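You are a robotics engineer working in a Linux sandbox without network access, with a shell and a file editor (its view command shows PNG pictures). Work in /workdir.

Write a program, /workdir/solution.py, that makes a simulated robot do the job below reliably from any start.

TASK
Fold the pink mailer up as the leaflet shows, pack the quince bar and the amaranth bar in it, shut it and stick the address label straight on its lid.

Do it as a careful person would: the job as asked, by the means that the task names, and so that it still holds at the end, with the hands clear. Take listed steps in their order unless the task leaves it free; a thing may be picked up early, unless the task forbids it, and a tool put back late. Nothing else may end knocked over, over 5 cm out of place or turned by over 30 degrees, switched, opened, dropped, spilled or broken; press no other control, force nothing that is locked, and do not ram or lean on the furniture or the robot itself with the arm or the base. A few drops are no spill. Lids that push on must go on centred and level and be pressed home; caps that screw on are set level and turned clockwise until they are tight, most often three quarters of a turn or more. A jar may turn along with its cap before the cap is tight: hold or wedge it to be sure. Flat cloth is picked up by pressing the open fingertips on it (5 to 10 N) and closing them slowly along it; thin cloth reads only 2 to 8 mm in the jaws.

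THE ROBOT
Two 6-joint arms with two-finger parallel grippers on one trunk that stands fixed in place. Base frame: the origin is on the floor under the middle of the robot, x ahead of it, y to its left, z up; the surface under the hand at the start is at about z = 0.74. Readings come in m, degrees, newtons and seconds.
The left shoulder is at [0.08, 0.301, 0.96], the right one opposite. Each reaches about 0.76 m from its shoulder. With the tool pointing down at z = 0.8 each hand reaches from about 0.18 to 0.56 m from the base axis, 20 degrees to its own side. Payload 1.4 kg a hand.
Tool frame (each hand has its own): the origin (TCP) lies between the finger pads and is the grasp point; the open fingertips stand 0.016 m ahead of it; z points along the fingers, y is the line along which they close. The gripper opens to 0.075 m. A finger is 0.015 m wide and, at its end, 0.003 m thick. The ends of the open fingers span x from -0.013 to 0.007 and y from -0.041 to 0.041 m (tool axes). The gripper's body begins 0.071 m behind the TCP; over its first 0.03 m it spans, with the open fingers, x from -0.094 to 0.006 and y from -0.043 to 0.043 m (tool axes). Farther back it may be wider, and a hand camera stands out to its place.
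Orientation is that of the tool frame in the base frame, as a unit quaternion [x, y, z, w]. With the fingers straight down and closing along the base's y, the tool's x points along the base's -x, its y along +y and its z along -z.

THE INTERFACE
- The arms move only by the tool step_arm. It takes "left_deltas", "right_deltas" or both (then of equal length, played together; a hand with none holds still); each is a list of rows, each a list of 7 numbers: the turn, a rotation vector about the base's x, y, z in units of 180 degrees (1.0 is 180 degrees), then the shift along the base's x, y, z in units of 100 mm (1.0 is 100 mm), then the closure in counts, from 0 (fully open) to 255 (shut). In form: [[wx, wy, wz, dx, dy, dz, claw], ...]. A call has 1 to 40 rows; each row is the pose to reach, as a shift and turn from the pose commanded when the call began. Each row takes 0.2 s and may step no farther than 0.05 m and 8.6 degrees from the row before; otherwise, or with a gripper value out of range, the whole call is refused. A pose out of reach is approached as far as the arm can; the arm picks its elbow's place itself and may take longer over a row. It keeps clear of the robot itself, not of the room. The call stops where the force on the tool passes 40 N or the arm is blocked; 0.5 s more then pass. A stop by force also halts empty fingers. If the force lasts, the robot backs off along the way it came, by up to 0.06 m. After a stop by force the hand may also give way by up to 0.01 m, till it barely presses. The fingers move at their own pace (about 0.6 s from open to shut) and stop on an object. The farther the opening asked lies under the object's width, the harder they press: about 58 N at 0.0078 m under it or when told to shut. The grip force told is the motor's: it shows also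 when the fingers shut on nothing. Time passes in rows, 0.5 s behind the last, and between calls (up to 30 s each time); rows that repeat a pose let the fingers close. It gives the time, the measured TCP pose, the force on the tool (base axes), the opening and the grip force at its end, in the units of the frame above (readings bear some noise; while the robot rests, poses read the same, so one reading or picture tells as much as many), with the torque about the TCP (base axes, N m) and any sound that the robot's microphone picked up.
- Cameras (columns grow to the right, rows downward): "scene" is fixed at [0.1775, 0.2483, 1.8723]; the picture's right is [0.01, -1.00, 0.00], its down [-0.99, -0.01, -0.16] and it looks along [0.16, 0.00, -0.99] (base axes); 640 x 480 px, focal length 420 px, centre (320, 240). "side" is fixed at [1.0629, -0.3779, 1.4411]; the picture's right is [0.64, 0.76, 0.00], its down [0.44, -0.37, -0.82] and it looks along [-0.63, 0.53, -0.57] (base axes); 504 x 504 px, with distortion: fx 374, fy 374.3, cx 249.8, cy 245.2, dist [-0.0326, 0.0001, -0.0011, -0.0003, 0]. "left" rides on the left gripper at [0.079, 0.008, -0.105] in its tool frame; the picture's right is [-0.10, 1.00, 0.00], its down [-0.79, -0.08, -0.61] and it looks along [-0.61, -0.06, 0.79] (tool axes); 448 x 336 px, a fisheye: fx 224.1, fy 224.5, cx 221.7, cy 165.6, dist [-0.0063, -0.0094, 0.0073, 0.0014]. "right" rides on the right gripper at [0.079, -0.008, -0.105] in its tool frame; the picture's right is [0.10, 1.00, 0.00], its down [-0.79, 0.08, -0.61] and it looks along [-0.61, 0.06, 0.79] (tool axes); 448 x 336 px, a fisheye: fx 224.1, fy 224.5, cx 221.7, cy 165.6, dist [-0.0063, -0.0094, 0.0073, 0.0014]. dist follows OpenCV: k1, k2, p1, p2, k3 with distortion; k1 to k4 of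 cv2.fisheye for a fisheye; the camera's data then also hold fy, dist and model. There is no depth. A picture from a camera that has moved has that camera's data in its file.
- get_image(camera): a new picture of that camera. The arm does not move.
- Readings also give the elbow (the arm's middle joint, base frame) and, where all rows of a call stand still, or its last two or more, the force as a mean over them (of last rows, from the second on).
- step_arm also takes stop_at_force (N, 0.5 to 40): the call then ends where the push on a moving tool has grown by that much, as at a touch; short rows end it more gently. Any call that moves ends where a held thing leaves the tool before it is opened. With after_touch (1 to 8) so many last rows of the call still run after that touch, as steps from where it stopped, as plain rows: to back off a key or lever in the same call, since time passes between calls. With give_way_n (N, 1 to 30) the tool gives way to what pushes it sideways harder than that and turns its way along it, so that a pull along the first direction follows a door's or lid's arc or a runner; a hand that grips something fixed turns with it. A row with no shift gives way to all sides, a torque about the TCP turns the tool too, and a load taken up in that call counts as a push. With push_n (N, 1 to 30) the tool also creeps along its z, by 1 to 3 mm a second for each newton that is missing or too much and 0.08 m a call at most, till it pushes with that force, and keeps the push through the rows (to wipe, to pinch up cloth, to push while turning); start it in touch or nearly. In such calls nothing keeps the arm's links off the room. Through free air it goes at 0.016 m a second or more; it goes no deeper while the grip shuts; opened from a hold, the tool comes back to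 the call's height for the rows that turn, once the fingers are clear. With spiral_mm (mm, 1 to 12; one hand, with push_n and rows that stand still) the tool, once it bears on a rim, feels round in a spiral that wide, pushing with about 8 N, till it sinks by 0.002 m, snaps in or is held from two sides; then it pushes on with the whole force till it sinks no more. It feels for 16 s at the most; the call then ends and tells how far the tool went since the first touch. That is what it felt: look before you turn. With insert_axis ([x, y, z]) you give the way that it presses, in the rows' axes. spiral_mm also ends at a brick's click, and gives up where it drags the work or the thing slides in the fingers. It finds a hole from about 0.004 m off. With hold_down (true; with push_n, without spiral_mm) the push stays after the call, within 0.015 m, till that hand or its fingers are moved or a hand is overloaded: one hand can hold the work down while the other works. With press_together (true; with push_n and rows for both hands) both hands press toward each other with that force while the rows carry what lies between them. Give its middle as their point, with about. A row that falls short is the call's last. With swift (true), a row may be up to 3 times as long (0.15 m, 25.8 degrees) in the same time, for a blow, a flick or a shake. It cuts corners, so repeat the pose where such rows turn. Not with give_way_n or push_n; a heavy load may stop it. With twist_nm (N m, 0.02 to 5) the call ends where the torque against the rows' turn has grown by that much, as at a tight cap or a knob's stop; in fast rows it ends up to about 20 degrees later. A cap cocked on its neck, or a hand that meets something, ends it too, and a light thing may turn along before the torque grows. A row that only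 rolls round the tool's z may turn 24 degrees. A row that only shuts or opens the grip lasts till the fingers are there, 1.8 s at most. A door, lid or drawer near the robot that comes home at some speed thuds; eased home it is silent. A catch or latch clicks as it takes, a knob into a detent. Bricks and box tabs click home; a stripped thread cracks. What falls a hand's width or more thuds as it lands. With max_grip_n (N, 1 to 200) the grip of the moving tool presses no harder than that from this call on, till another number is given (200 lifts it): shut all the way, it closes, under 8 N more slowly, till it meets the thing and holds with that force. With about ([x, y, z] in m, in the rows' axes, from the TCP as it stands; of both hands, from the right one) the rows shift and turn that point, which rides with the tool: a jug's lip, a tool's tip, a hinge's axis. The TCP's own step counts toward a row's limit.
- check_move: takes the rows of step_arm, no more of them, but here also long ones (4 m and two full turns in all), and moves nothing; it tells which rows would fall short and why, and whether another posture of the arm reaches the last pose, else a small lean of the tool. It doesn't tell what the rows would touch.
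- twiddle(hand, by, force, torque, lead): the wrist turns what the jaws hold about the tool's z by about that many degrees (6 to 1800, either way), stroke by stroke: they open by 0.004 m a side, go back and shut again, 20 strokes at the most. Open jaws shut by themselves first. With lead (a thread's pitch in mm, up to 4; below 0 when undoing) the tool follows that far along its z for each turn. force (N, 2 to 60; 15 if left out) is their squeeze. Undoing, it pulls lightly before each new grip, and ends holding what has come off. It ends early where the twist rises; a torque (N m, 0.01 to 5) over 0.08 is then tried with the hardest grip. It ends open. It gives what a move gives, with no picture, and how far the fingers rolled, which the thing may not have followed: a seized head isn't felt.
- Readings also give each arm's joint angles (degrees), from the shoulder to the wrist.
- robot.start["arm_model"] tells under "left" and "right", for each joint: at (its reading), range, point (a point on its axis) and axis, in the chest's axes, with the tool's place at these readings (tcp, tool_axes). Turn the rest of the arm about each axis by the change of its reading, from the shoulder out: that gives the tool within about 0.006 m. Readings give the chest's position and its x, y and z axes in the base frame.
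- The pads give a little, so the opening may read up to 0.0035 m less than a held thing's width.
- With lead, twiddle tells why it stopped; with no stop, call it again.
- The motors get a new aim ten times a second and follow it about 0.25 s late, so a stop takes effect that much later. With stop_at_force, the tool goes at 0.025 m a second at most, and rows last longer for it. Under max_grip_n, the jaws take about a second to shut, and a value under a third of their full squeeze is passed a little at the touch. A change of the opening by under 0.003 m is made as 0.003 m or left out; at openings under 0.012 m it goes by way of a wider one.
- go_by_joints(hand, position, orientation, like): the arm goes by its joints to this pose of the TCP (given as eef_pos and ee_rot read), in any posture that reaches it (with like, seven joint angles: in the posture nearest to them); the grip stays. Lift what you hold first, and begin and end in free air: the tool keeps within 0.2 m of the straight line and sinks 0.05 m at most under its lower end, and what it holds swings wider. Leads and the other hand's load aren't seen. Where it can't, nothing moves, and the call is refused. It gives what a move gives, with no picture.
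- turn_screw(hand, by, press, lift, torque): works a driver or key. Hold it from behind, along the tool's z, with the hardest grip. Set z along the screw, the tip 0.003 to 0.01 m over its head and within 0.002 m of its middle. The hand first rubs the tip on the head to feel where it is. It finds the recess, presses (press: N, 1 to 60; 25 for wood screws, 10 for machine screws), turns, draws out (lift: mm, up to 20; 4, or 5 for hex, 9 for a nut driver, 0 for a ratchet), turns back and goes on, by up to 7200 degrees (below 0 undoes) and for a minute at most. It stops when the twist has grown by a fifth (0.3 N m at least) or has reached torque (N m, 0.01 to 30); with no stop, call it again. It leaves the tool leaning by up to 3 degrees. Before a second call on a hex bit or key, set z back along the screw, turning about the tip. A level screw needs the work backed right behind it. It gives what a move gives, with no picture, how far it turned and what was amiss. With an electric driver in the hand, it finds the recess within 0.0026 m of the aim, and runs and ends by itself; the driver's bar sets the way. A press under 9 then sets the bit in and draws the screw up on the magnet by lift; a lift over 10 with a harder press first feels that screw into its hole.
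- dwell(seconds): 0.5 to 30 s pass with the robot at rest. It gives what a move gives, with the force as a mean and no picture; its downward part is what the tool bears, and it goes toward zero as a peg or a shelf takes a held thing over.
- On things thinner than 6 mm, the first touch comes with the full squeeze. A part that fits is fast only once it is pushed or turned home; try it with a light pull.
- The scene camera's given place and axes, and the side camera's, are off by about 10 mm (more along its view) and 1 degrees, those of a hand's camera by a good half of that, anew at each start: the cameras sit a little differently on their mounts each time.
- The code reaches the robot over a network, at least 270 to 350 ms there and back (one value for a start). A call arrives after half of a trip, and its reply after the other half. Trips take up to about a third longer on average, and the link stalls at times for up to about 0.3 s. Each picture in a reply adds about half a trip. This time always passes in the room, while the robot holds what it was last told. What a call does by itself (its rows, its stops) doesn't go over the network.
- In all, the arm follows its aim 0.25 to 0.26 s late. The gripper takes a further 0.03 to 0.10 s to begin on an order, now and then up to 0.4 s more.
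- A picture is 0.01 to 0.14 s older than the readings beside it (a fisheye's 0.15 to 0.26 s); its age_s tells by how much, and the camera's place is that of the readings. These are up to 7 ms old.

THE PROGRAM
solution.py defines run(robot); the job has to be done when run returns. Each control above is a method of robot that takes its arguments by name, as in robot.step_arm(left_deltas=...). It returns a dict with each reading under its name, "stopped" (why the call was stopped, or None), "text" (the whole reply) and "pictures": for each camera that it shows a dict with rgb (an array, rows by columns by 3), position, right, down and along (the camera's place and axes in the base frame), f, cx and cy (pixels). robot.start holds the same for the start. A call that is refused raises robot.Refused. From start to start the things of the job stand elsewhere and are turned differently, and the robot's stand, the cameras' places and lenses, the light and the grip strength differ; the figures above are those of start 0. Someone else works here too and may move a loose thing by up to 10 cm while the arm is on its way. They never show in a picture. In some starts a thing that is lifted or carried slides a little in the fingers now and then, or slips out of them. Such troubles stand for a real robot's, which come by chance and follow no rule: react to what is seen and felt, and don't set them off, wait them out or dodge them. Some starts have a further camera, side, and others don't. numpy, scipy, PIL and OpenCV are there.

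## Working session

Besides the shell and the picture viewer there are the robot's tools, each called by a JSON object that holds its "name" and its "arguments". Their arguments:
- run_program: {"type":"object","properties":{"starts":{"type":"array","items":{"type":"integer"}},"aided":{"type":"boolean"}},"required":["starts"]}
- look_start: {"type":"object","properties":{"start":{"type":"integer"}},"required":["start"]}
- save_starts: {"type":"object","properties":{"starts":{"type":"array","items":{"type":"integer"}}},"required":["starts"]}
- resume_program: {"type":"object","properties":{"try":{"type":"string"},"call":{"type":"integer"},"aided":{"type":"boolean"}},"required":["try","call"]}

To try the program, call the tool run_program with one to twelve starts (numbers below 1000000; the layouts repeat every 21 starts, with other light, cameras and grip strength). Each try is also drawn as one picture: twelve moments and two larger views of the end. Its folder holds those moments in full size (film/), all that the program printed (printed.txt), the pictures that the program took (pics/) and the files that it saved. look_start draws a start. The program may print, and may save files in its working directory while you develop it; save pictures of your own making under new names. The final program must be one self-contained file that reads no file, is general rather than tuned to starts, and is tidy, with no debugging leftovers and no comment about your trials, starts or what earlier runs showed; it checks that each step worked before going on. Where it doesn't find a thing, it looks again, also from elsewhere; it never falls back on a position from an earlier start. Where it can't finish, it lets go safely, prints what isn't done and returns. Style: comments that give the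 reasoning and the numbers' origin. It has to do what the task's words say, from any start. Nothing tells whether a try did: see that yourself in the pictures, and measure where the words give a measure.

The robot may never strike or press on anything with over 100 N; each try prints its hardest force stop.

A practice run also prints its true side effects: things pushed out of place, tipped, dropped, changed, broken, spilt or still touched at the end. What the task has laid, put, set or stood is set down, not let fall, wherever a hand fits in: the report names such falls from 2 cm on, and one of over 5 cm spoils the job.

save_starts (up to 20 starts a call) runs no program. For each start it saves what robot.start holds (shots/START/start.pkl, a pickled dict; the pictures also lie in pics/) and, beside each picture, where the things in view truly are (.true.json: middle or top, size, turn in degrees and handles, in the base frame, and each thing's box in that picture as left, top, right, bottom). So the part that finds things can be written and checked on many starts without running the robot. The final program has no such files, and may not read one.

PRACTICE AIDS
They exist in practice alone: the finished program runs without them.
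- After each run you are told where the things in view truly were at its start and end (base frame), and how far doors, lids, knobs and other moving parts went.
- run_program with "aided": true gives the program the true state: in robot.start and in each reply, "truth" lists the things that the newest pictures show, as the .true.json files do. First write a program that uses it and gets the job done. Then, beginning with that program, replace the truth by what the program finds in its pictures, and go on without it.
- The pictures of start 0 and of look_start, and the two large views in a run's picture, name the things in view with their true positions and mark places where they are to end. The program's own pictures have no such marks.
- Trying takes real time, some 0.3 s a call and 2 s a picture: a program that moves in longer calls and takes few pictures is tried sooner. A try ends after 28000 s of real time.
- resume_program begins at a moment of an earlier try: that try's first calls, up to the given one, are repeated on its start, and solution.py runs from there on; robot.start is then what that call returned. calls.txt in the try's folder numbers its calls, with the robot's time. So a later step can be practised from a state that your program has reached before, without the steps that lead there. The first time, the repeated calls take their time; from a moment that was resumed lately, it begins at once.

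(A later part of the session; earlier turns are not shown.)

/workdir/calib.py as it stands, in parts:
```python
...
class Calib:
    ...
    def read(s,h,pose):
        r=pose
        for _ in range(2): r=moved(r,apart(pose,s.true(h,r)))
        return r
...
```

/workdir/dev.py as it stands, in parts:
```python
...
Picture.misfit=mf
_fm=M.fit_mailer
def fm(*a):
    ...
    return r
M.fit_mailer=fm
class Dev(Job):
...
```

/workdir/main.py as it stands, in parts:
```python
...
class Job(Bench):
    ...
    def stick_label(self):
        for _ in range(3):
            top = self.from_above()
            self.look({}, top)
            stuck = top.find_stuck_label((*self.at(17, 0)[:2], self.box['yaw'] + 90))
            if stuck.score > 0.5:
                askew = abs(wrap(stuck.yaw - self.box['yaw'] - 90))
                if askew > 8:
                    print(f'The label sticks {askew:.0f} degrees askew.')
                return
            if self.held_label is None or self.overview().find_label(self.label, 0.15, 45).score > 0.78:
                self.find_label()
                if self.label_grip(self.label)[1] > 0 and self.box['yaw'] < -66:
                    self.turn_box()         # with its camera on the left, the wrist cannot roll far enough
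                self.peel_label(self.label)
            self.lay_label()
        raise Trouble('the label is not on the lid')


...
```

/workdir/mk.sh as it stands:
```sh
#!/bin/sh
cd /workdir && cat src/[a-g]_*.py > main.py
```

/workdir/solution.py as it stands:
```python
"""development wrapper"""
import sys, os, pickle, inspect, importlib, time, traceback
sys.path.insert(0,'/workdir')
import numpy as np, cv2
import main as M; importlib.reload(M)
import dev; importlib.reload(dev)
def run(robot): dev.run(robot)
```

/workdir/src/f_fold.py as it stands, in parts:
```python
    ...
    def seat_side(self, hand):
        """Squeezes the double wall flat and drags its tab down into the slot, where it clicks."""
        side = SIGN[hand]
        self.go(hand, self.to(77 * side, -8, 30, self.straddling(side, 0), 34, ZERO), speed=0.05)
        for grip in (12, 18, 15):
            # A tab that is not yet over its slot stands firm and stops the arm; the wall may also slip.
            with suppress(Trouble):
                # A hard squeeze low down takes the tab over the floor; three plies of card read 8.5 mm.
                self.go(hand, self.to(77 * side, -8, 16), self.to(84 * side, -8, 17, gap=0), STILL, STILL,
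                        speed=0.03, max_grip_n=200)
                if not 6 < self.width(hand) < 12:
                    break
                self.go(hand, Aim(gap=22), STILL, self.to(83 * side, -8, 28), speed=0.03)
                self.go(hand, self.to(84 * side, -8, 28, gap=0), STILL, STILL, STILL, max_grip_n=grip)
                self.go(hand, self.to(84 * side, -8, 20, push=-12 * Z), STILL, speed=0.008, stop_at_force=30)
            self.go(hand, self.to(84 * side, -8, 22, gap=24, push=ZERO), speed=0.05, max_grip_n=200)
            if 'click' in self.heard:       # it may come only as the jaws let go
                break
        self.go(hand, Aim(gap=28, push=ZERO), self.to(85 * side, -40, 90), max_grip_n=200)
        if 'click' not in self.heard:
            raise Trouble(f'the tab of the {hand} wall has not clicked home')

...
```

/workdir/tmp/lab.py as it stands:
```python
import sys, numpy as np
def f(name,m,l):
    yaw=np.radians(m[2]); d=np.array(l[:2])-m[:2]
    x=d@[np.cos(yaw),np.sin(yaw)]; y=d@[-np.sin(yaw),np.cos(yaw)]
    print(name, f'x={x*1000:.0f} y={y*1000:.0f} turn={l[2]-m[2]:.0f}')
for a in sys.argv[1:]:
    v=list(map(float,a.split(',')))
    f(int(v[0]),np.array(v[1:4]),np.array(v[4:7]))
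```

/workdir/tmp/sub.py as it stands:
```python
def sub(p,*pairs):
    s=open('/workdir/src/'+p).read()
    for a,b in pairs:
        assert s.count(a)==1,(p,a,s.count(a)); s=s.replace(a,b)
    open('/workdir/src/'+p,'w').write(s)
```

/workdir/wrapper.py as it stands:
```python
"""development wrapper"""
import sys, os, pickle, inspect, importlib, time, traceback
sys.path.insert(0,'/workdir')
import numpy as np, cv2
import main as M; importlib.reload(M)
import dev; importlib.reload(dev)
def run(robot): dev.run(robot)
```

```bash
cd /workdir; cut -c1-170 runs/133_start111/dev.log | grep -v "roll_side\|park"
```

```text
== fold the left side wall (call 249)
250 695s from_above:928<look scene box=(398,109,-88) quince=(408,464,750,0) amaranth=(539,462,749,0) label=(431,-378,815,-67) LFE=101 LBE=90
Traceback (most recent call last):
  File "/workdir/dev.py", line 112, in run
    else: M.run(spy)
          ~~~~~^^^^^
  File "/workdir/main.py", line 1964, in run
    if not job.attempt(name, step):
           ~~~~~~~~~~~^^^^^^^^^^^^
  File "/workdir/dev.py", line 98, in attempt
    ok=super().attempt(name,logged,CFG.get('tries',tries))
  File "/workdir/main.py", line 1042, in attempt
    step()
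    ~~~~^^
  File "/workdir/dev.py", line 96, in logged
    try: step()
         ~~~~^^
  File "/workdir/main.py", line 1594, in fold_side
    self.look(folds | {'back': (82,)})
    ~~~~~~~~~^^^^^^^^^^^^^^^^^^^^^^^^^
  File "/workdir/dev.py", line 69, in look
    super().look(guesses,*k); P=None; r=s.robot; T=r.T
    ~~~~~~~~~~~~^^^^^^^^^^^^
  File "/workdir/main.py", line 952, in look
    state = fit(fit(self.box))          # the second round picks its guesses at the right place
                ~~~^^^^^^^^^^
  File "/workdir/main.py", line 949, in fit
    fitted, placed = (fit_mailer(pictures, state, free) for free in (PLACE + tuple(guesses), PLACE))
    ^^^^^^^^^^^^^^
  File "/workdir/main.py", line 949, in <genexpr>
    fitted, placed = (fit_mailer(pictures, state, free) for free in (PLACE + tuple(guesses), PLACE))
                      ~~~~~~~~~~^^^^^^^^^^^^^^^^^^^^^^^
  File "/workdir/dev.py", line 63, in fm
    r=_fm(*a)
  File "/workdir/dev.py", line 63, in fm
    r=_fm(*a)
  File "/workdir/dev.py", line 63, in fm
    r=_fm(*a)
RecursionError: maximum recursion depth exceeded
```

```bash
cd /workdir; sed -i "s/^_fm=M.fit_mailer$/_fm=getattr(M.fit_mailer,'orig',M.fit_mailer)/; s/^M.fit_mailer=fm$/fm.orig=_fm; M.fit_mailer=fm/" dev.py; grep -n "_fm" dev.py
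```

```text
61:_fm=getattr(M.fit_mailer,'orig',M.fit_mailer)
63:    r=_fm(*a)
66:fm.orig=_fm; M.fit_mailer=fm
```

{"name": "resume_program", "arguments": {"try": "129_start111", "call": 249, "aided": true}}

```text
start 111: the program ran to its end; ended at 955 s after 99 calls; force stops 0; side effects: none; picture: runs/134_start111/film.png
truly, at the start (base frame, m): pink mailer middle [0.473, 0.004, 0.741], turned -137.0 degrees; quince bar middle [0.386, 0.225, 0.75], turned -33.0 degrees; pink mailer inside top [0.476, 0.001, 0.743], turned -137.0 degrees; amaranth bar middle [0.594, 0.403, 0.749], turned -8.0 degrees; address label middle [0.431, -0.378, 0.815], turned -67.0 degrees; pink mailer right inner wall middle [0.33, -0.131, 0.741], turned to -0.0 degrees (shut 90.0, open 0.0); pink mailer right wall top middle [0.357, -0.106, 0.741], turned to -0.0 degrees (shut 90.0, open 0.0); pink mailer front wall middle [0.415, 0.066, 0.741], turned to 0.0 degrees (shut 90.0, open 0.0); pink mailer right outer wall middle [0.384, -0.08, 0.741], turned to -0.0 degrees (shut 90.0, open 0.0); pink mailer right front ear middle [0.337, -0.009, 0.741], turned to -0.0 degrees (shut 90.0, open 0.0); pink mailer right back ear middle [0.452, -0.131, 0.741], turned to 0.0 degrees (shut 90.0, open 0.0); pink mailer left front ear middle [0.494, 0.139, 0.741], turned to -0.0 degrees (shut 90.0, open 0.0); pink mailer right lid wing middle [0.515, -0.189, 0.741], turned to 0.0 degrees (shut 90.0, open 0.0); pink mailer back wall middle [0.532, -0.059, 0.741], turned to -0.0 degrees (shut 90.0, open 0.0); pink mailer left outer wall middle [0.562, 0.088, 0.741], turned to -0.0 degrees (shut 90.0, open 0.0); label feeder middle [0.471, -0.361, 0.777], turned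 -67.0 degrees
truly, at the end (base frame, m): pink mailer middle [0.388, 0.104, 0.741], turned -90.0 degrees; quince bar middle [0.408, 0.464, 0.75], turned 0.0 degrees; pink mailer inside top [0.392, 0.104, 0.743], turned -90.0 degrees; amaranth bar middle [0.539, 0.462, 0.749], turned 0.0 degrees; address label middle [0.431, -0.378, 0.815], turned -67.0 degrees; label feeder middle [0.471, -0.361, 0.777], turned -67.0 degrees; pink mailer left lid wing middle [0.44, 0.206, 0.859], turned to 0.4 degrees (shut 90.0, open 0.0); pink mailer left wall top middle [0.388, 0.189, 0.809], turned to 94.0 degrees (shut 90.0, open 0.0); pink mailer left front ear middle [0.359, 0.189, 0.774], turned to 89.5 degrees (shut 90.0, open 0.0); pink mailer left outer wall middle [0.388, 0.193, 0.776], turned to 89.6 degrees (shut 90.0, open 0.0); pink mailer left inner wall middle [0.388, 0.185, 0.776], turned to 85.3 degrees (shut 90.0, open 0.0); pink mailer left back ear middle [0.417, 0.189, 0.774], turned to 89.5 degrees (shut 90.0, open 0.0)
truly, parts that move: pink mailer right inner wall turns from 90 (shut) to 0 (open) degrees: -0 at the start, -0.9 to 110 on the way, 85.2 at the end; pink mailer right wall top turns from 90 (shut) to 0 (open) degrees: -0 at the start, -0 to 98.8 on the way, 94.2 at the end; pink mailer front wall turns from 90 (shut) to 0 (open) degrees: 0 at the start, 0 to 89.8 on the way, 89.6 at the end; pink mailer right outer wall turns from 90 (shut) to 0 (open) degrees: -0 at the start, -0 to 90.4 on the way, 89.6 at the end; pink mailer right front ear turns from 90 (shut) to 0 (open) degrees: -0 at the start, -0 to 90 on the way, 89.5 at the end; pink mailer right back ear turns from 90 (shut) to 0 (open) degrees: 0 at the start, 0 to 101.5 on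 the way, 90 at the end; pink mailer left front ear turns from 90 (shut) to 0 (open) degrees: -0 at the start, -0 to 102.6 on the way, 89.5 at the end; pink mailer right lid wing turns from 90 (shut) to 0 (open) degrees: 0 at the start, 0 to 0.7 on the way, 0.5 at the end
Not done: pack the quince bar; pack the amaranth bar; fold the right wing; fold the left wing; shut the lid; stick the label on; check that the lid has stayed shut
```

```bash
cd /workdir; cut -c1-170 runs/134_start111/dev.log | grep -v "roll_side\|park"
```

```text
== fold the left side wall (call 249)
250 695s from_above:928<look scene box=(398,109,-88) quince=(408,464,750,0) amaranth=(539,462,749,0) label=(431,-378,815,-67) LFE=101 LBE=90
   look {'x': 395, 'y': 109, 'yaw': -87, 'back': 86, 'LO': 2, 'LT': 2, 'LI': -6} true (398, 109, -88) {'LO': 0, 'LT': 0, 'LI': 0, 'back': None}
251 703s fold_side:1598 R[35,-49,83]w44f5 RFE=86 front=81 RBE=102 lid=-1 RW=1 back=86 tuck=1
252 707s pinch:1289<fold_side R[37,-48,46]w3f14 box=(404,109,-88) front=89 back=82
253 710s lift_side_flap:1510<fold_side L[-209,-35,65]w60f1z1 
254 710s view:1504<lift_side_flap left 
   refit [np.float64(395.1), np.float64(109.0), np.float64(-87.3)] -> [399.9, 112.4, -87.4] true (404, 109, -87)
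255 712s lift_side_flap:1515<fold_side L[-208,-36,10]w60f5z2 
256 714s feel_table:1251<lift_side_flap L[-209,-38,2]w60f30z30 
257 716s feel_table:1254<lift_side_flap L[-208,-36,6]w60f4z3 
   level left -3.9
258 718s lift_side_flap:1519<fold_side L[-209,-38,2]w60f31z31 
259 720s lift_side_flap:1525<fold_side L[-210,-31,5]w60f13z13 
260 722s lift_side_flap:1526<fold_side L[-199,-31,5]w60f8z6 R[34,-54,47]w2f13z12 
261 725s lift_side_flap:1528<fold_side L[-169,-32,63]w60f4z1 LI=19 LT=37
262 730s lift_side_flap:1530<fold_side 
263 730s view:1504<lift_side_flap left 
264 732s lift_side_flap:1532<fold_side L[-208,-31,59]w60f3z1 R[36,-54,46]w2f13z13 LI=6 LT=16
   misfit 0.035
   misfit 0.121
265 733s lift_side_flap:1538<fold_side L[-210,-28,11]w60f4z2 
266 738s lift_side_flap:1539<fold_side L[-62,-29,106]w60f3z-0 LI=16 LT=52 LO=62
267 742s lift_side_flap:1541<fold_side 
268 744s lift_side_flap:1542<fold_side L[-194,-29,129]w60f2z-2 LI=8 LT=27
274 757s seat_side:1572<fold_side L[-75,-15,28]w35f5 LI=65
275 759s seat_side:1577<fold_side L[-84,-11,17]w8f6 LI=108 LT=72
276 761s seat_side:1581<fold_side L[-82,-14,25]w22f2 LI=105
277 764s seat_side:1582<fold_side L[-85,-14,26]w9f1 LT=76
278 766s seat_side:1583<fold_side L[-86,-13,24]w9f17 STOP stopped in row 5 (left hand): the force on the tool changed by as much as was asked; the commanded pose now lies
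279 767s seat_side:1584<fold_side L[-84,-13,19]w24f2 
280 769s seat_side:1577<fold_side L[-85,-12,14]w8f4 box=(406,108,-87)
281 771s seat_side:1581<fold_side L[-83,-12,22]w22f2 
282 774s seat_side:1582<fold_side L[-85,-13,24]w9f2 LT=79
283 776s seat_side:1583<fold_side L[-86,-12,23]w9f8 STOP stopped in row 4 (left hand): the force on the tool changed by as much as was asked; the commanded pose now lies 
284 777s seat_side:1584<fold_side L[-84,-9,21]w24f2 
285 780s seat_side:1577<fold_side L[-85,-9,15]w8f2 HEARD click back=86
286 781s seat_side:1581<fold_side L[-84,-10,25]w22f2 
287 784s seat_side:1582<fold_side L[-85,-9,25]w9f4 
288 786s seat_side:1583<fold_side L[-86,-12,19]w9f26 
289 788s seat_side:1584<fold_side L[-84,-11,20]w24f2 LI=98 back=89
290 790s seat_side:1587<fold_side L[-84,-42,88]w28f3 
291 791s fold_side:1616 L[-82,-8,84]w0f1 
292 796s fold_side:1617 L[-84,-12,90]w0f3 LI=85 LT=95
293 798s fold_side:1619 L[-188,-38,137]w0f5 
294 802s fold_side:1621 R[179,-51,139]w36f3 
== fold the right side wall (call 295)
296 808s from_above:928<look scene 
   look {'x': 402, 'y': 109, 'yaw': -87, 'back': 89, 'RO': -1, 'RT': -1, 'RI': 1} true (405, 109, -87) {'RO': 0, 'RT': 0, 'RI': 0, 'back': 89}
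297 816s carry:1317<fold_side R[26,-55,84]w44f9 
298 820s pinch:1289<carry R[20,-52,47]w2f2 box=(407,110,-87,'tilt1')
299 824s carry:1319<fold_side R[20,-71,48]w2f1 box=(390,105,-90,'tilt1')
300 827s carry:1321<fold_side R[50,-92,106]w36f6 box=(390,105,-90)
302 833s from_above:928<look scene 
   look {'x': 387, 'y': 105, 'yaw': -90} true (390, 105, -90) {}
303 840s fold_side:1598 L[-38,-54,84]w44f2 
304 844s pinch:1289<fold_side L[-38,-55,47]w3f19 
305 849s lift_side_flap:1510<fold_side R[211,-29,65]w60f1z1 
306 849s view:1504<lift_side_flap right 
   refit [np.float64(386.7), np.float64(105.1), np.float64(-89.6)] -> [385.0, 103.9, -89.4] true (389, 105, -90)
307 851s lift_side_flap:1515<fold_side R[211,-30,11]w60f3z2 
308 853s feel_table:1251<lift_side_flap R[211,-31,5]w60f18z18 
309 855s feel_table:1254<lift_side_flap R[210,-30,10]w60f1z-1 
   level right -1.0
310 857s lift_side_flap:1519<fold_side R[210,-31,5]w60f14z14 
311 859s lift_side_flap:1525<fold_side R[212,-32,5]w60f13z13 
312 861s lift_side_flap:1526<fold_side L[-37,-53,47]w3f16z15 R[205,-32,5]w61f10z8 
313 864s lift_side_flap:1528<fold_side R[162,-32,63]w60f2z1 RT=3
314 869s lift_side_flap:1530<fold_side 
315 869s view:1504<lift_side_flap right 
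316 871s lift_side_flap:1532<fold_side L[-38,-54,48]w3f15z15 R[208,-32,59]w60f3z-1 
   misfit 0.098
   misfit 0.012
317 876s lift_side_flap:1525<fold_side R[211,-31,4]w60f21z21 box=(388,104,-90)
318 878s lift_side_flap:1526<fold_side L[-36,-54,48]w3f14z12 R[201,-31,5]w61f10z8 
319 881s lift_side_flap:1528<fold_side R[167,-33,62]w61f5z1 RO=4 RT=38 RI=14
320 886s lift_side_flap:1530<fold_side 
321 886s view:1504<lift_side_flap right 
322 888s lift_side_flap:1532<fold_side L[-37,-55,48]w3f12z11 R[207,-32,59]w60f3z-0 RO=0 RT=18 RI=3
   misfit 0.051
   misfit 0.149
323 889s lift_side_flap:1538<fold_side R[210,-31,11]w60f2z1 
324 894s lift_side_flap:1539<fold_side R[61,-29,105]w60f6z2 RO=61 RT=59 RI=12
325 898s lift_side_flap:1541<fold_side 
326 900s lift_side_flap:1542<fold_side R[196,-29,127]w60f2z-2 RT=31 RI=4
332 913s seat_side:1572<fold_side R[75,-10,31]w32f3 RI=54
333 915s seat_side:1577<fold_side R[84,-7,19]w8f5 RT=70 RI=110
334 917s seat_side:1581<fold_side R[83,-9,26]w22f2 
335 920s seat_side:1582<fold_side R[84,-8,27]w8f3 
336 922s seat_side:1583<fold_side R[87,-10,22]w8f26 
337 924s seat_side:1584<fold_side R[86,-8,21]w24f5 RT=79 RI=100
338 926s seat_side:1577<fold_side R[85,-7,18]w8f4 HEARD click 
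339 928s seat_side:1581<fold_side R[84,-8,28]w22f4 
340 931s seat_side:1582<fold_side R[85,-8,27]w9f3 
341 933s seat_side:1583<fold_side R[86,-10,21]w9f26 
342 935s seat_side:1584<fold_side R[84,-9,20]w25f4 RT=82 RI=97
343 937s seat_side:1587<fold_side R[85,-40,89]w28f2 
344 938s fold_side:1616 R[85,-6,84]w0f4 
345 943s fold_side:1617 R[85,-10,90]w0f3 RT=94 RI=85
346 945s fold_side:1619 R[190,-36,139]w0f4 
347 949s fold_side:1621 L[-178,-52,135]w36f3 
```

```bash
cd /workdir/tmp; python3 - <<'E'
from sub import sub
sub('f_fold.py',("for grip in (12, 18, 15):","for grip in (12, 18, 15, 22, 12, 18):"))
sub('g_finish.py',("            if stuck.score > 0.5:\n","            if self.held_label is not None and stuck.score > 0.5:\n"))
E
cd ..; ./mk.sh; python3 -m pyflakes main.py 2>/dev/null; python3 -c "import ast;ast.parse(open('main.py').read())"; echo '{}' > cfg.json; cp main.py solution.py; cp main.py tmp/solution_135.py; wc -l main.py
```

```text
1967 main.py
```

{"name": "run_program", "arguments": {"starts": [154,155,156,158,160,161]}}

```text
start 154: the program ran to its end; ended at 1218 s after 372 calls; force stops 0; side effects: none; picture: runs/135_start154/film.png
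truly, at the start (base frame, m): pink mailer middle [0.411, -0.051, 0.741], turned 112.0 degrees; quince bar middle [0.322, 0.277, 0.75], turned -74.0 degrees; pink mailer inside top [0.407, -0.052, 0.743], turned 112.0 degrees; amaranth bar middle [0.496, 0.159, 0.749], turned 127.0 degrees; address label middle [0.377, -0.406, 0.815], turned -90.0 degrees; pink mailer right inner wall middle [0.337, 0.131, 0.741], turned to -0.0 degrees (shut 90.0, open 0.0); pink mailer right wall top middle [0.351, 0.097, 0.741], turned to -0.0 degrees (shut 90.0, open 0.0); pink mailer right outer wall middle [0.365, 0.063, 0.741], turned to -0.0 degrees (shut 90.0, open 0.0); pink mailer right front ear middle [0.448, 0.081, 0.741], turned to -0.0 degrees (shut 90.0, open 0.0); pink mailer back wall middle [0.331, -0.083, 0.741], turned to -0.0 degrees (shut 90.0, open 0.0); pink mailer lid middle [0.254, -0.115, 0.741], turned to -0.0 degrees (shut 90.0, open 0.0); pink mailer left lid wing middle [0.293, -0.209, 0.741], turned to 0.0 degrees (shut 90.0, open 0.0); pink mailer left back ear middle [0.373, -0.182, 0.741], turned to 0.0 degrees (shut 90.0, open 0.0); pink mailer right back ear middle [0.292, 0.017, 0.741], turned to 0.0 degrees (shut 90.0, open 0.0); pink mailer tuck flap middle [0.18, -0.145, 0.741], turned to -0.0 degrees (shut 90.0, open 0.0); pink mailer right lid wing middle [0.216, -0.02, 0.741], turned to 0.0 degrees (shut 90.0, open 0.0)
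truly, at the end (base frame, m): pink mailer middle [0.388, 0.102, 0.741], turned 5.0 degrees; quince bar middle [0.55, 0.466, 0.75], turned 0.0 degrees; pink mailer inside top [0.388, 0.106, 0.743], turned 5.0 degrees; amaranth bar middle [0.422, 0.467, 0.749], turned 180.0 degrees; address label middle [0.377, -0.406, 0.815], turned -90.0 degrees; label feeder middle [0.42, -0.406, 0.777], turned -90.0 degrees; pink mailer tuck flap middle [0.379, 0.207, 0.932], turned to 0.5 degrees (shut 90.0, open 0.0); pink mailer left lid wing middle [0.279, 0.176, 0.854], turned to 0.2 degrees (shut 90.0, open 0.0); pink mailer lid middle [0.381, 0.185, 0.855], turned to -0.4 degrees (shut 90.0, open 0.0); pink mailer left back ear middle [0.276, 0.158, 0.771], turned to -13.6 degrees (shut 90.0, open 0.0)
truly, parts that move: pink mailer right inner wall turns from 90 (shut) to 0 (open) degrees: -0 at the start, -0 to 0.1 on the way, 0.1 at the end; pink mailer right wall top turns from 90 (shut) to 0 (open) degrees: -0 at the start, -0 to 0.5 on the way, -0 at the end; pink mailer right outer wall turns from 90 (shut) to 0 (open) degrees: -0 at the start, -0.1 to 2.3 on the way, 0.1 at the end; pink mailer right front ear turns from 90 (shut) to 0 (open) degrees: -0 at the start, -0 to 0.3 on the way, 0.1 at the end; pink mailer back wall turns from 90 (shut) to 0 (open) degrees: -0 at the start, -0.1 to 147.6 on the way, 74.3 at the end; pink mailer lid turns from 90 (shut) to 0 (open) degrees: -0 at the start, -5.2 to 0.5 on the way, -0.4 at the end; pink mailer left lid wing turns from 90 (shut) to 0 (open) degrees: 0 at the start, 0 to 0.3 on the way, 0.2 at the end; pink mailer left back ear turns from 90 (shut) to 0 (open) degrees: 0 at the start, -29.5 to 0.3 on the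 way, -13.6 at the end
Trouble while trying to raise the front wall: the front wall does not stand
Trouble while trying to raise the front wall: the front wall does not stand
Trouble while trying to raise the front wall: the front wall does not stand
Trouble while trying to raise the front wall: the front wall does not stand
Trouble while trying to raise the front wall: the front wall does not stand
Trouble while trying to raise the front wall: the front wall does not stand
Not done: raise the front wall; fold the ears; fold the left side wall; fold the right side wall; pack the quince bar; pack the amaranth bar; fold the right wing; fold the left wing; shut the lid; stick the label on; check that the lid has stayed shut

start 155: the program ran to its end; ended at 1280 s after 463 calls; force stops 0; side effects: none; picture: runs/135_start155/film.png
truly, at the start (base frame, m): pink mailer middle [0.454, 0.024, 0.741], turned -25.0 degrees; quince bar middle [0.397, 0.309, 0.75], turned 22.0 degrees; pink mailer inside top [0.456, 0.028, 0.743], turned -25.0 degrees; amaranth bar middle [0.545, 0.482, 0.749], turned 68.0 degrees; address label middle [0.388, -0.357, 0.815], turned -79.0 degrees; pink mailer left back ear middle [0.391, 0.145, 0.741], turned to 0.0 degrees (shut 90.0, open 0.0); pink mailer left lid wing middle [0.432, 0.22, 0.741], turned to 0.0 degrees (shut 90.0, open 0.0); pink mailer left inner wall middle [0.276, 0.106, 0.741], turned to -0.0 degrees (shut 90.0, open 0.0); pink mailer left wall top middle [0.309, 0.091, 0.741], turned to -0.0 degrees (shut 90.0, open 0.0); pink mailer left outer wall middle [0.343, 0.075, 0.741], turned to -0.0 degrees (shut 90.0, open 0.0); label feeder middle [0.43, -0.349, 0.777], turned -79.0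 degrees; pink mailer back wall middle [0.49, 0.102, 0.741], turned to -0.0 degrees (shut 90.0, open 0.0); pink mailer lid middle [0.525, 0.178, 0.741], turned to -0.0 degrees (shut 90.0, open 0.0); pink mailer left front ear middle [0.321, -0.007, 0.741], turned to -0.0 degrees (shut 90.0, open 0.0); pink mailer tuck flap middle [0.558, 0.251, 0.741], turned to -0.0 degrees (shut 90.0, open 0.0); pink mailer front wall middle [0.419, -0.053, 0.741], turned to 0.0 degrees (shut 90.0, open 0.0)
truly, at the end (base frame, m): pink mailer middle [0.389, 0.071, 0.741], turned -81.0 degrees; quince bar middle [0.389, 0.069, 0.753], turned -82.0 degrees; pink mailer inside top [0.393, 0.072, 0.743], turned -81.0 degrees; amaranth bar middle [0.388, 0.071, 0.772], turned -81.0 degrees; address label middle [0.392, 0.052, 0.809], turned -82.0 degrees; label feeder middle [0.43, -0.349, 0.777], turned -79.0 degrees
truly, parts that move: pink mailer left back ear turns from 90 (shut) to 0 (open) degrees: 0 at the start, -24.5 to 150.9 on the way, 89.5 at the end; pink mailer left lid wing turns from 90 (shut) to 0 (open) degrees: 0 at the start, 0 to 153.2 on the way, 90.4 at the end; pink mailer left inner wall turns from 90 (shut) to 0 (open) degrees: -0 at the start, -1.3 to 112.1 on the way, 88.3 at the end; pink mailer left wall top turns from 90 (shut) to 0 (open) degrees: -0 at the start, -2 to 94.2 on the way, 91.1 at the end; pink mailer left outer wall turns from 90 (shut) to 0 (open) degrees: -0 at the start, -6.2 to 90.5 on the way, 89.6 at the end; pink mailer back wall turns from 90 (shut) to 0 (open) degrees: -0 at the start, -0.1 to 145.4 on the way, 91.1 at the end; pink mailer lid turns from 90 (shut) to 0 (open) degrees: -0 at the start, -7.6 to 91.5 on the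 way, 91.5 at the end; pink mailer left front ear turns from 90 (shut) to 0 (open) degrees: -0 at the start, -23.1 to 163.8 on the way, 89.5 at the end
Trouble while trying to pack the quince bar: the quince bar does not lie between the fingers
The mailer is folded, packed, shut and labelled.

start 156: the program ran to its end; ended at 1337 s after 472 calls; force stops 0; side effects: none; picture: runs/135_start156/film.png
truly, at the start (base frame, m): pink mailer middle [0.371, 0.11, 0.741], turned -71.0 degrees; quince bar middle [0.361, 0.405, 0.75], turned -94.0 degrees; pink mailer inside top [0.375, 0.111, 0.743], turned -71.0 degrees; amaranth bar middle [0.473, 0.439, 0.749], turned 123.0 degrees; address label middle [0.381, -0.34, 0.815], turned -96.0 degrees; pink mailer left wall top middle [0.319, 0.261, 0.741], turned to -0.0 degrees (shut 90.0, open 0.0); pink mailer left inner wall middle [0.307, 0.296, 0.741], turned to -0.0 degrees (shut 90.0, open 0.0); pink mailer right front ear middle [0.326, -0.019, 0.741], turned to -0.0 degrees (shut 90.0, open 0.0); pink mailer left outer wall middle [0.331, 0.226, 0.741], turned to -0.0 degrees (shut 90.0, open 0.0); pink mailer front wall middle [0.29, 0.083, 0.741], turned to 0.0 degrees (shut 90.0, open 0.0); pink mailer left back ear middle [0.416, 0.239, 0.741], turned to 0.0 degrees (shut 90.0, open 0.0); pink mailer left front ear middle [0.256, 0.185, 0.741], turned to -0.0 degrees (shut 90.0, open 0.0); pink mailer right outer wall middle [0.41, -0.006, 0.741], turned to -0.0 degrees (shut 90.0, open 0.0); pink mailer right wall top middle [0.422, -0.041, 0.741], turned to -0.0 degrees (shut 90.0, open 0.0); pink mailer right inner wall middle [0.434, -0.076, 0.741], turned to -0.0 degrees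 (shut 90.0, open 0.0); pink mailer left lid wing middle [0.498, 0.261, 0.741], turned to 0.0 degrees (shut 90.0, open 0.0)
truly, at the end (base frame, m): pink mailer middle [0.39, 0.066, 0.741], turned -81.0 degrees; quince bar middle [0.388, 0.066, 0.753], turned 99.0 degrees; pink mailer inside top [0.394, 0.067, 0.743], turned -81.0 degrees; amaranth bar middle [0.384, 0.067, 0.772], turned 99.0 degrees; address label middle [0.387, 0.047, 0.809], turned -82.0 degrees; label feeder middle [0.423, -0.345, 0.777], turned -96.0 degrees
truly, parts that move: pink mailer left wall top turns from 90 (shut) to 0 (open) degrees: -0 at the start, -11.1 to 98 on the way, 91 at the end; pink mailer left inner wall turns from 90 (shut) to 0 (open) degrees: -0 at the start, -0.3 to 111.8 on the way, 88.4 at the end; pink mailer right front ear turns from 90 (shut) to 0 (open) degrees: -0 at the start, -28.1 to 155.1 on the way, 89.4 at the end; pink mailer left outer wall turns from 90 (shut) to 0 (open) degrees: -0 at the start, -0 to 90.5 on the way, 89.6 at the end; pink mailer front wall turns from 90 (shut) to 0 (open) degrees: 0 at the start, -0.5 to 147.3 on the way, 89.3 at the end; pink mailer left back ear turns from 90 (shut) to 0 (open) degrees: 0 at the start, -27.6 to 156.1 on the way, 89.5 at the end; pink mailer left front ear turns from 90 (shut) to 0 (open) degrees: -0 at the start, -28.1 to 165 on the way, 89.5 at the end; pink mailer right outer wall turns from 90 (shut) to 0 (open) degrees: -0 at the start, -0 to 90.4 on the way, 89.6 at the end
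The mailer is folded, packed, shut and labelled.

start 158: the program ran to its end; ended at 1462 s after 500 calls; force stops 0; side effects: none; picture: runs/135_start158/film.png
truly, at the start (base frame, m): pink mailer middle [0.52, 0.067, 0.741], turned 158.0 degrees; quince bar middle [0.481, 0.251, 0.75], turned -13.0 degrees; pink mailer inside top [0.519, 0.063, 0.743], turned 158.0 degrees; amaranth bar middle [0.573, 0.327, 0.749], turned 91.0 degrees; address label middle [0.458, -0.371, 0.815], turned -104.0 degrees; pink mailer right inner wall middle [0.338, 0.14, 0.741], turned to -0.0 degrees (shut 90.0, open 0.0); pink mailer right wall top middle [0.372, 0.126, 0.741], turned to -0.0 degrees (shut 90.0, open 0.0); pink mailer right outer wall middle [0.407, 0.112, 0.741], turned to -0.0 degrees (shut 90.0, open 0.0); pink mailer right front ear middle [0.452, 0.185, 0.741], turned to -0.0 degrees (shut 90.0, open 0.0); pink mailer right lid wing middle [0.363, -0.052, 0.741], turned to 0.0 degrees (shut 90.0, open 0.0); pink mailer right back ear middle [0.389, 0.029, 0.741], turned to 0.0 degrees (shut 90.0, open 0.0); pink mailer tuck flap middle [0.428, -0.165, 0.741], turned to -0.0 degrees (shut 90.0, open 0.0); pink mailer lid middle [0.458, -0.091, 0.741], turned to -0.0 degrees (shut 90.0, open 0.0); pink mailer front wall middle [0.552, 0.146, 0.741], turned to 0.0 degrees (shut 90.0, open 0.0); pink mailer back wall middle [0.489, -0.013, 0.741], turned to -0.0 degrees (shut 90.0, open 0.0); pink mailer left lid wing middle [0.552, -0.128, 0.741], turned to 0.0 degrees (shut 90.0, open 0.0)
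truly, at the end (base frame, m): pink mailer middle [0.399, 0.074, 0.741], turned -81.0 degrees; quince bar middle [0.395, 0.071, 0.753], turned -81.0 degrees; pink mailer inside top [0.403, 0.075, 0.743], turned -81.0 degrees; amaranth bar middle [0.398, 0.07, 0.772], turned 99.0 degrees; address label middle [0.405, 0.06, 0.809], turned -82.0 degrees; label feeder middle [0.499, -0.382, 0.777], turned -104.0 degrees
truly, parts that move: pink mailer right inner wall turns from 90 (shut) to 0 (open) degrees: -0 at the start, -0.1 to 110.3 on the way, 85.1 at the end; pink mailer right wall top turns from 90 (shut) to 0 (open) degrees: -0 at the start, -0 to 98.7 on the way, 94.2 at the end; pink mailer right outer wall turns from 90 (shut) to 0 (open) degrees: -0 at the start, -0.1 to 90.4 on the way, 89.6 at the end; pink mailer right front ear turns from 90 (shut) to 0 (open) degrees: -0 at the start, -9.8 to 146.6 on the way, 89.4 at the end; pink mailer right lid wing turns from 90 (shut) to 0 (open) degrees: 0 at the start, -0.5 to 152.7 on the way, 90.1 at the end; pink mailer right back ear turns from 90 (shut) to 0 (open) degrees: 0 at the start, -29 to 159.2 on the way, 89.5 at the end; pink mailer tuck flap turns from 90 (shut) to 0 (open) degrees: -0 at the start, -0 to 129.2 on the way, 88.1 at the end; pink mailer lid turns from 90 (shut) to 0 (open) degrees: -0 at the start, -4.6 to 91.5 on the way, 91.5 at the end
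The mailer is folded, packed, shut and labelled.

start 160: the program ran to its end; ended at 1440 s after 501 calls; force stops 0; side effects: none; picture: runs/135_start160/film.png
truly, at the start (base frame, m): pink mailer middle [0.492, -0.005, 0.741], turned -180.0 degrees; quince bar middle [0.555, 0.185, 0.75], turned 86.0 degrees; pink mailer inside top [0.492, -0.009, 0.743], turned -180.0 degrees; amaranth bar middle [0.488, 0.308, 0.749], turned 176.0 degrees; address label middle [0.418, -0.44, 0.815], turned -100.0 degrees; pink mailer right back ear middle [0.384, -0.09, 0.741], turned to 0.0 degrees (shut 90.0, open 0.0); pink mailer right lid wing middle [0.391, -0.175, 0.741], turned to 0.0 degrees (shut 90.0, open 0.0); pink mailer right wall top middle [0.332, -0.006, 0.741], turned to -0.0 degrees (shut 90.0, open 0.0); pink mailer right inner wall middle [0.295, -0.006, 0.741], turned to -0.0 degrees (shut 90.0, open 0.0); pink mailer right outer wall middle [0.369, -0.006, 0.741], turned to -0.0 degrees (shut 90.0, open 0.0); pink mailer back wall middle [0.492, -0.091, 0.741], turned to -0.0 degrees (shut 90.0, open 0.0); pink mailer lid middle [0.493, -0.175, 0.741], turned to -0.0 degrees (shut 90.0, open 0.0); pink mailer right front ear middle [0.383, 0.078, 0.741], turned to -0.0 degrees (shut 90.0, open 0.0); pink mailer tuck flap middle [0.493, -0.255, 0.741], turned to -0.0 degrees (shut 90.0, open 0.0); pink mailer front wall middle [0.491, 0.08, 0.741], turned to 0.0 degrees (shut 90.0, open 0.0); pink mailer left lid wing middle [0.595, -0.173, 0.741], turned to 0.0 degrees (shut 90.0, open 0.0)
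truly, at the end (base frame, m): pink mailer middle [0.4, 0.075, 0.741], turned -80.0 degrees; quince bar middle [0.397, 0.072, 0.753], turned 101.0 degrees; pink mailer inside top [0.404, 0.075, 0.743], turned -80.0 degrees; amaranth bar middle [0.399, 0.073, 0.772], turned 101.0 degrees; address label middle [0.404, 0.055, 0.809], turned -80.0 degrees; label feeder middle [0.46, -0.447, 0.777], turned -100.0 degrees
truly, parts that move: pink mailer right back ear turns from 90 (shut) to 0 (open) degrees: 0 at the start, -34 to 172 on the way, 89.7 at the end; pink mailer right lid wing turns from 90 (shut) to 0 (open) degrees: 0 at the start, -7.4 to 151.2 on the way, 89.6 at the end; pink mailer right wall top turns from 90 (shut) to 0 (open) degrees: -0 at the start, -0.1 to 98.7 on the way, 94.2 at the end; pink mailer right inner wall turns from 90 (shut) to 0 (open) degrees: -0 at the start, -0.1 to 110.7 on the way, 85.2 at the end; pink mailer right outer wall turns from 90 (shut) to 0 (open) degrees: -0 at the start, -0.1 to 90.4 on the way, 89.6 at the end; pink mailer back wall turns from 90 (shut) to 0 (open) degrees: -0 at the start, -0 to 148.6 on the way, 91.1 at the end; pink mailer lid turns from 90 (shut) to 0 (open) degrees: -0 at the start, -7.4 to 91.5 on the way, 91.5 at the end; pink mailer right front ear turns from 90 (shut) to 0 (open) degrees: -0 at the start, -19.5 to 153.4 on the way, 89.5 at the end
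The mailer is folded, packed, shut and labelled.

start 161: the program ran to its end; ended at 1407 s after 498 calls; force stops 0; side effects: none; picture: runs/135_start161/film.png
truly, at the start (base frame, m): pink mailer middle [0.492, 0.077, 0.741], turned 170.0 degrees; quince bar middle [0.365, 0.343, 0.75], turned 52.0 degrees; pink mailer inside top [0.491, 0.073, 0.743], turned 170.0 degrees; amaranth bar middle [0.493, 0.356, 0.749], turned -22.0 degrees; address label middle [0.373, -0.31, 0.815], turned -90.0 degrees; pink mailer right lid wing middle [0.361, -0.07, 0.741], turned to 0.0 degrees (shut 90.0, open 0.0); pink mailer right back ear middle [0.371, 0.014, 0.741], turned to 0.0 degrees (shut 90.0, open 0.0); pink mailer right inner wall middle [0.299, 0.113, 0.741], turned to -0.0 degrees (shut 90.0, open 0.0); pink mailer right wall top middle [0.335, 0.106, 0.741], turned to -0.0 degrees (shut 90.0, open 0.0); pink mailer right front ear middle [0.401, 0.179, 0.741], turned to -0.0 degrees (shut 90.0, open 0.0); pink mailer right outer wall middle [0.372, 0.099, 0.741], turned to -0.0 degrees (shut 90.0, open 0.0); pink mailer lid middle [0.461, -0.089, 0.741], turned to -0.0 degrees (shut 90.0, open 0.0); pink mailer tuck flap middle [0.447, -0.168, 0.741], turned to -0.0 degrees (shut 90.0, open 0.0); pink mailer back wall middle [0.476, -0.007, 0.741], turned to -0.0 degrees (shut 90.0, open 0.0); pink mailer front wall middle [0.507, 0.161, 0.741], turned to 0.0 degrees (shut 90.0, open 0.0); label feeder middle [0.416, -0.31, 0.777], turned -90.0 degrees
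truly, at the end (base frame, m): pink mailer middle [0.396, 0.075, 0.741], turned -81.0 degrees; quince bar middle [0.395, 0.071, 0.753], turned -80.0 degrees; pink mailer inside top [0.4, 0.075, 0.743], turned -81.0 degrees; amaranth bar middle [0.393, 0.074, 0.772], turned -79.0 degrees; address label middle [0.399, 0.056, 0.809], turned -80.0 degrees; label feeder middle [0.416, -0.31, 0.777], turned -90.0 degrees
truly, parts that move: pink mailer right lid wing turns from 90 (shut) to 0 (open) degrees: 0 at the start, -2.9 to 153.6 on the way, 90.6 at the end; pink mailer right back ear turns from 90 (shut) to 0 (open) degrees: 0 at the start, -31.3 to 162.5 on the way, 89.8 at the end; pink mailer right inner wall turns from 90 (shut) to 0 (open) degrees: -0 at the start, -0 to 105.4 on the way, 85.4 at the end; pink mailer right wall top turns from 90 (shut) to 0 (open) degrees: -0 at the start, -0 to 98.6 on the way, 94 at the end; pink mailer right front ear turns from 90 (shut) to 0 (open) degrees: -0 at the start, -27.9 to 154.1 on the way, 89.5 at the end; pink mailer right outer wall turns from 90 (shut) to 0 (open) degrees: -0 at the start, -0.1 to 90.4 on the way, 89.6 at the end; pink mailer lid turns from 90 (shut) to 0 (open) degrees: -0 at the start, -6.8 to 91.5 on the way, 91.5 at the end; pink mailer tuck flap turns from 90 (shut) to 0 (open) degrees: -0 at the start, -0 to 127 on the way, 88.1 at the end
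The mailer is folded, packed, shut and labelled.
```

```bash
cd /workdir; python3 tmp/lab.py 155,389,71,-81,392,52,-82 156,390,66,-81,387,47,-82 158,399,74,-81,405,60,-82 160,400,75,-80,404,55,-80 161,396,75,-81,399,56,-80; ls runs/135_start154/pics | grep png | tr '\n' ' ' | tail -c 900; grep -n "get_image" runs/135_start154/calls.txt | tail -34 | head -16
```

```text
155 x=19235 y=-9 turn=-1
156 x=18297 y=-5935 turn=-1
158 x=14766 y=3736 turn=-1
160 x=20391 y=466 turn=0
161 x=19235 y=-9 turn=1
62_left.png 071_scene.png 072_scene.png 073_scene.png 076_scene.png 082_scene.png 083_scene.png 086_scene.png 092_scene.png 093_scene.png 095_scene.png 101_scene.png 102_scene.png 104_scene.png 110_scene.png 111_scene.png 113_scene.png 119_scene.png 120_scene.png 122_scene.png 127_scene.png 128_scene.png 130_scene.png 135_scene.png 136_scene.png 137_scene.png 139_left.png 141_left.png 143_left.png 146_left.png 148_left.png 150_left.png 152_left.png 154_left.png 159_right.png 161_right.png 163_right.png 165_right.png 168_right.png 170_right.png 172_right.png 174_right.png 178_scene.png 179_scene.png 197_scene.png 198_scene.png 210_scene.png 211_scene.png 221_scene.png 231_scene.png 246_scene.png 256_scene.png 266_scene.png 281_scene.png 291_scene.png 300_scene.png 315_scene.png 324_scene.png 333_scene.png 347_scene.png 356_scene.png 365_scene.png 379_scene.png 388_scene.png 397_scene.png 126:126 317.4 s get_image
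128:128 320.4 s get_image
130:130 323.3 s get_image
134:134 336.6 s get_image
136:136 339.9 s get_image
138:138 343.3 s get_image
140:140 346.3 s get_image
142:142 349.1 s get_image
144:144 352.3 s get_image
146:146 355.2 s get_image
148:148 357.9 s get_image
151:151 366.1 s get_image
152:152 367.9 s get_image
168:168 419.5 s get_image
169:169 420.6 s get_image
180:180 463.3 s get_image
```

View /workdir/runs/135_start154/film.png

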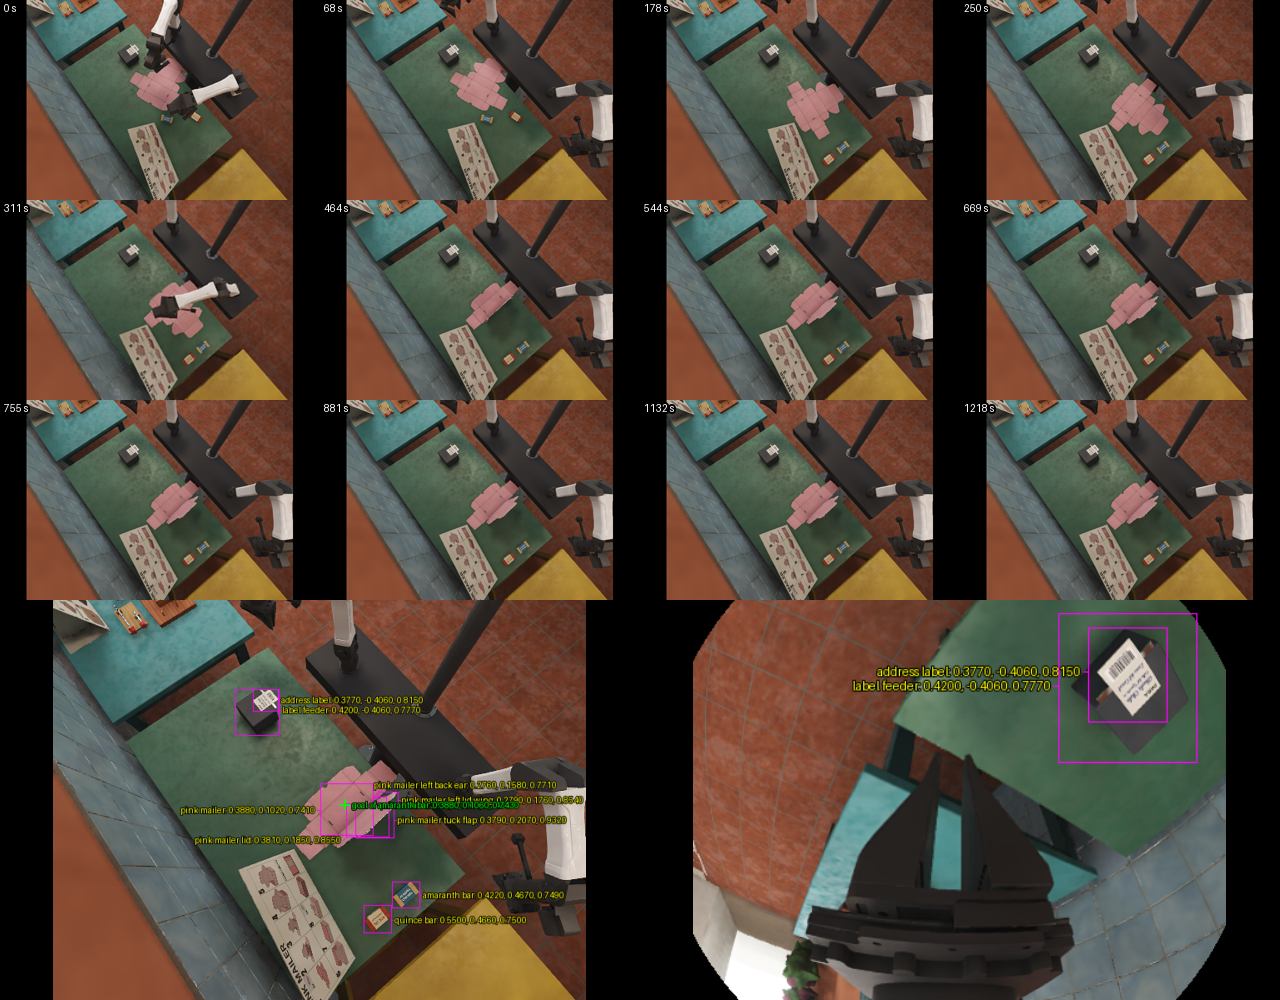

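```bash
cd /workdir; cp wrapper.py solution.py; echo '{"until":"raise the front","tries":1}' > cfg.json; python3 - <<'E'
import cv2,numpy as np
d='runs/135_start154/pics/'
im=[cv2.resize(cv2.imread(d+n+'_scene.png')[120:360,170:450],(560,480)) for n in ('197','198','210','221','231','397')]
cv2.imwrite('tmp/m.png',cv2.resize(np.vstack([np.hstack(im[:3]),np.hstack(im[3:])]),None,fx=.75,fy=.75,interpolation=cv2.INTER_AREA))
E
```

```text
(no output)
```

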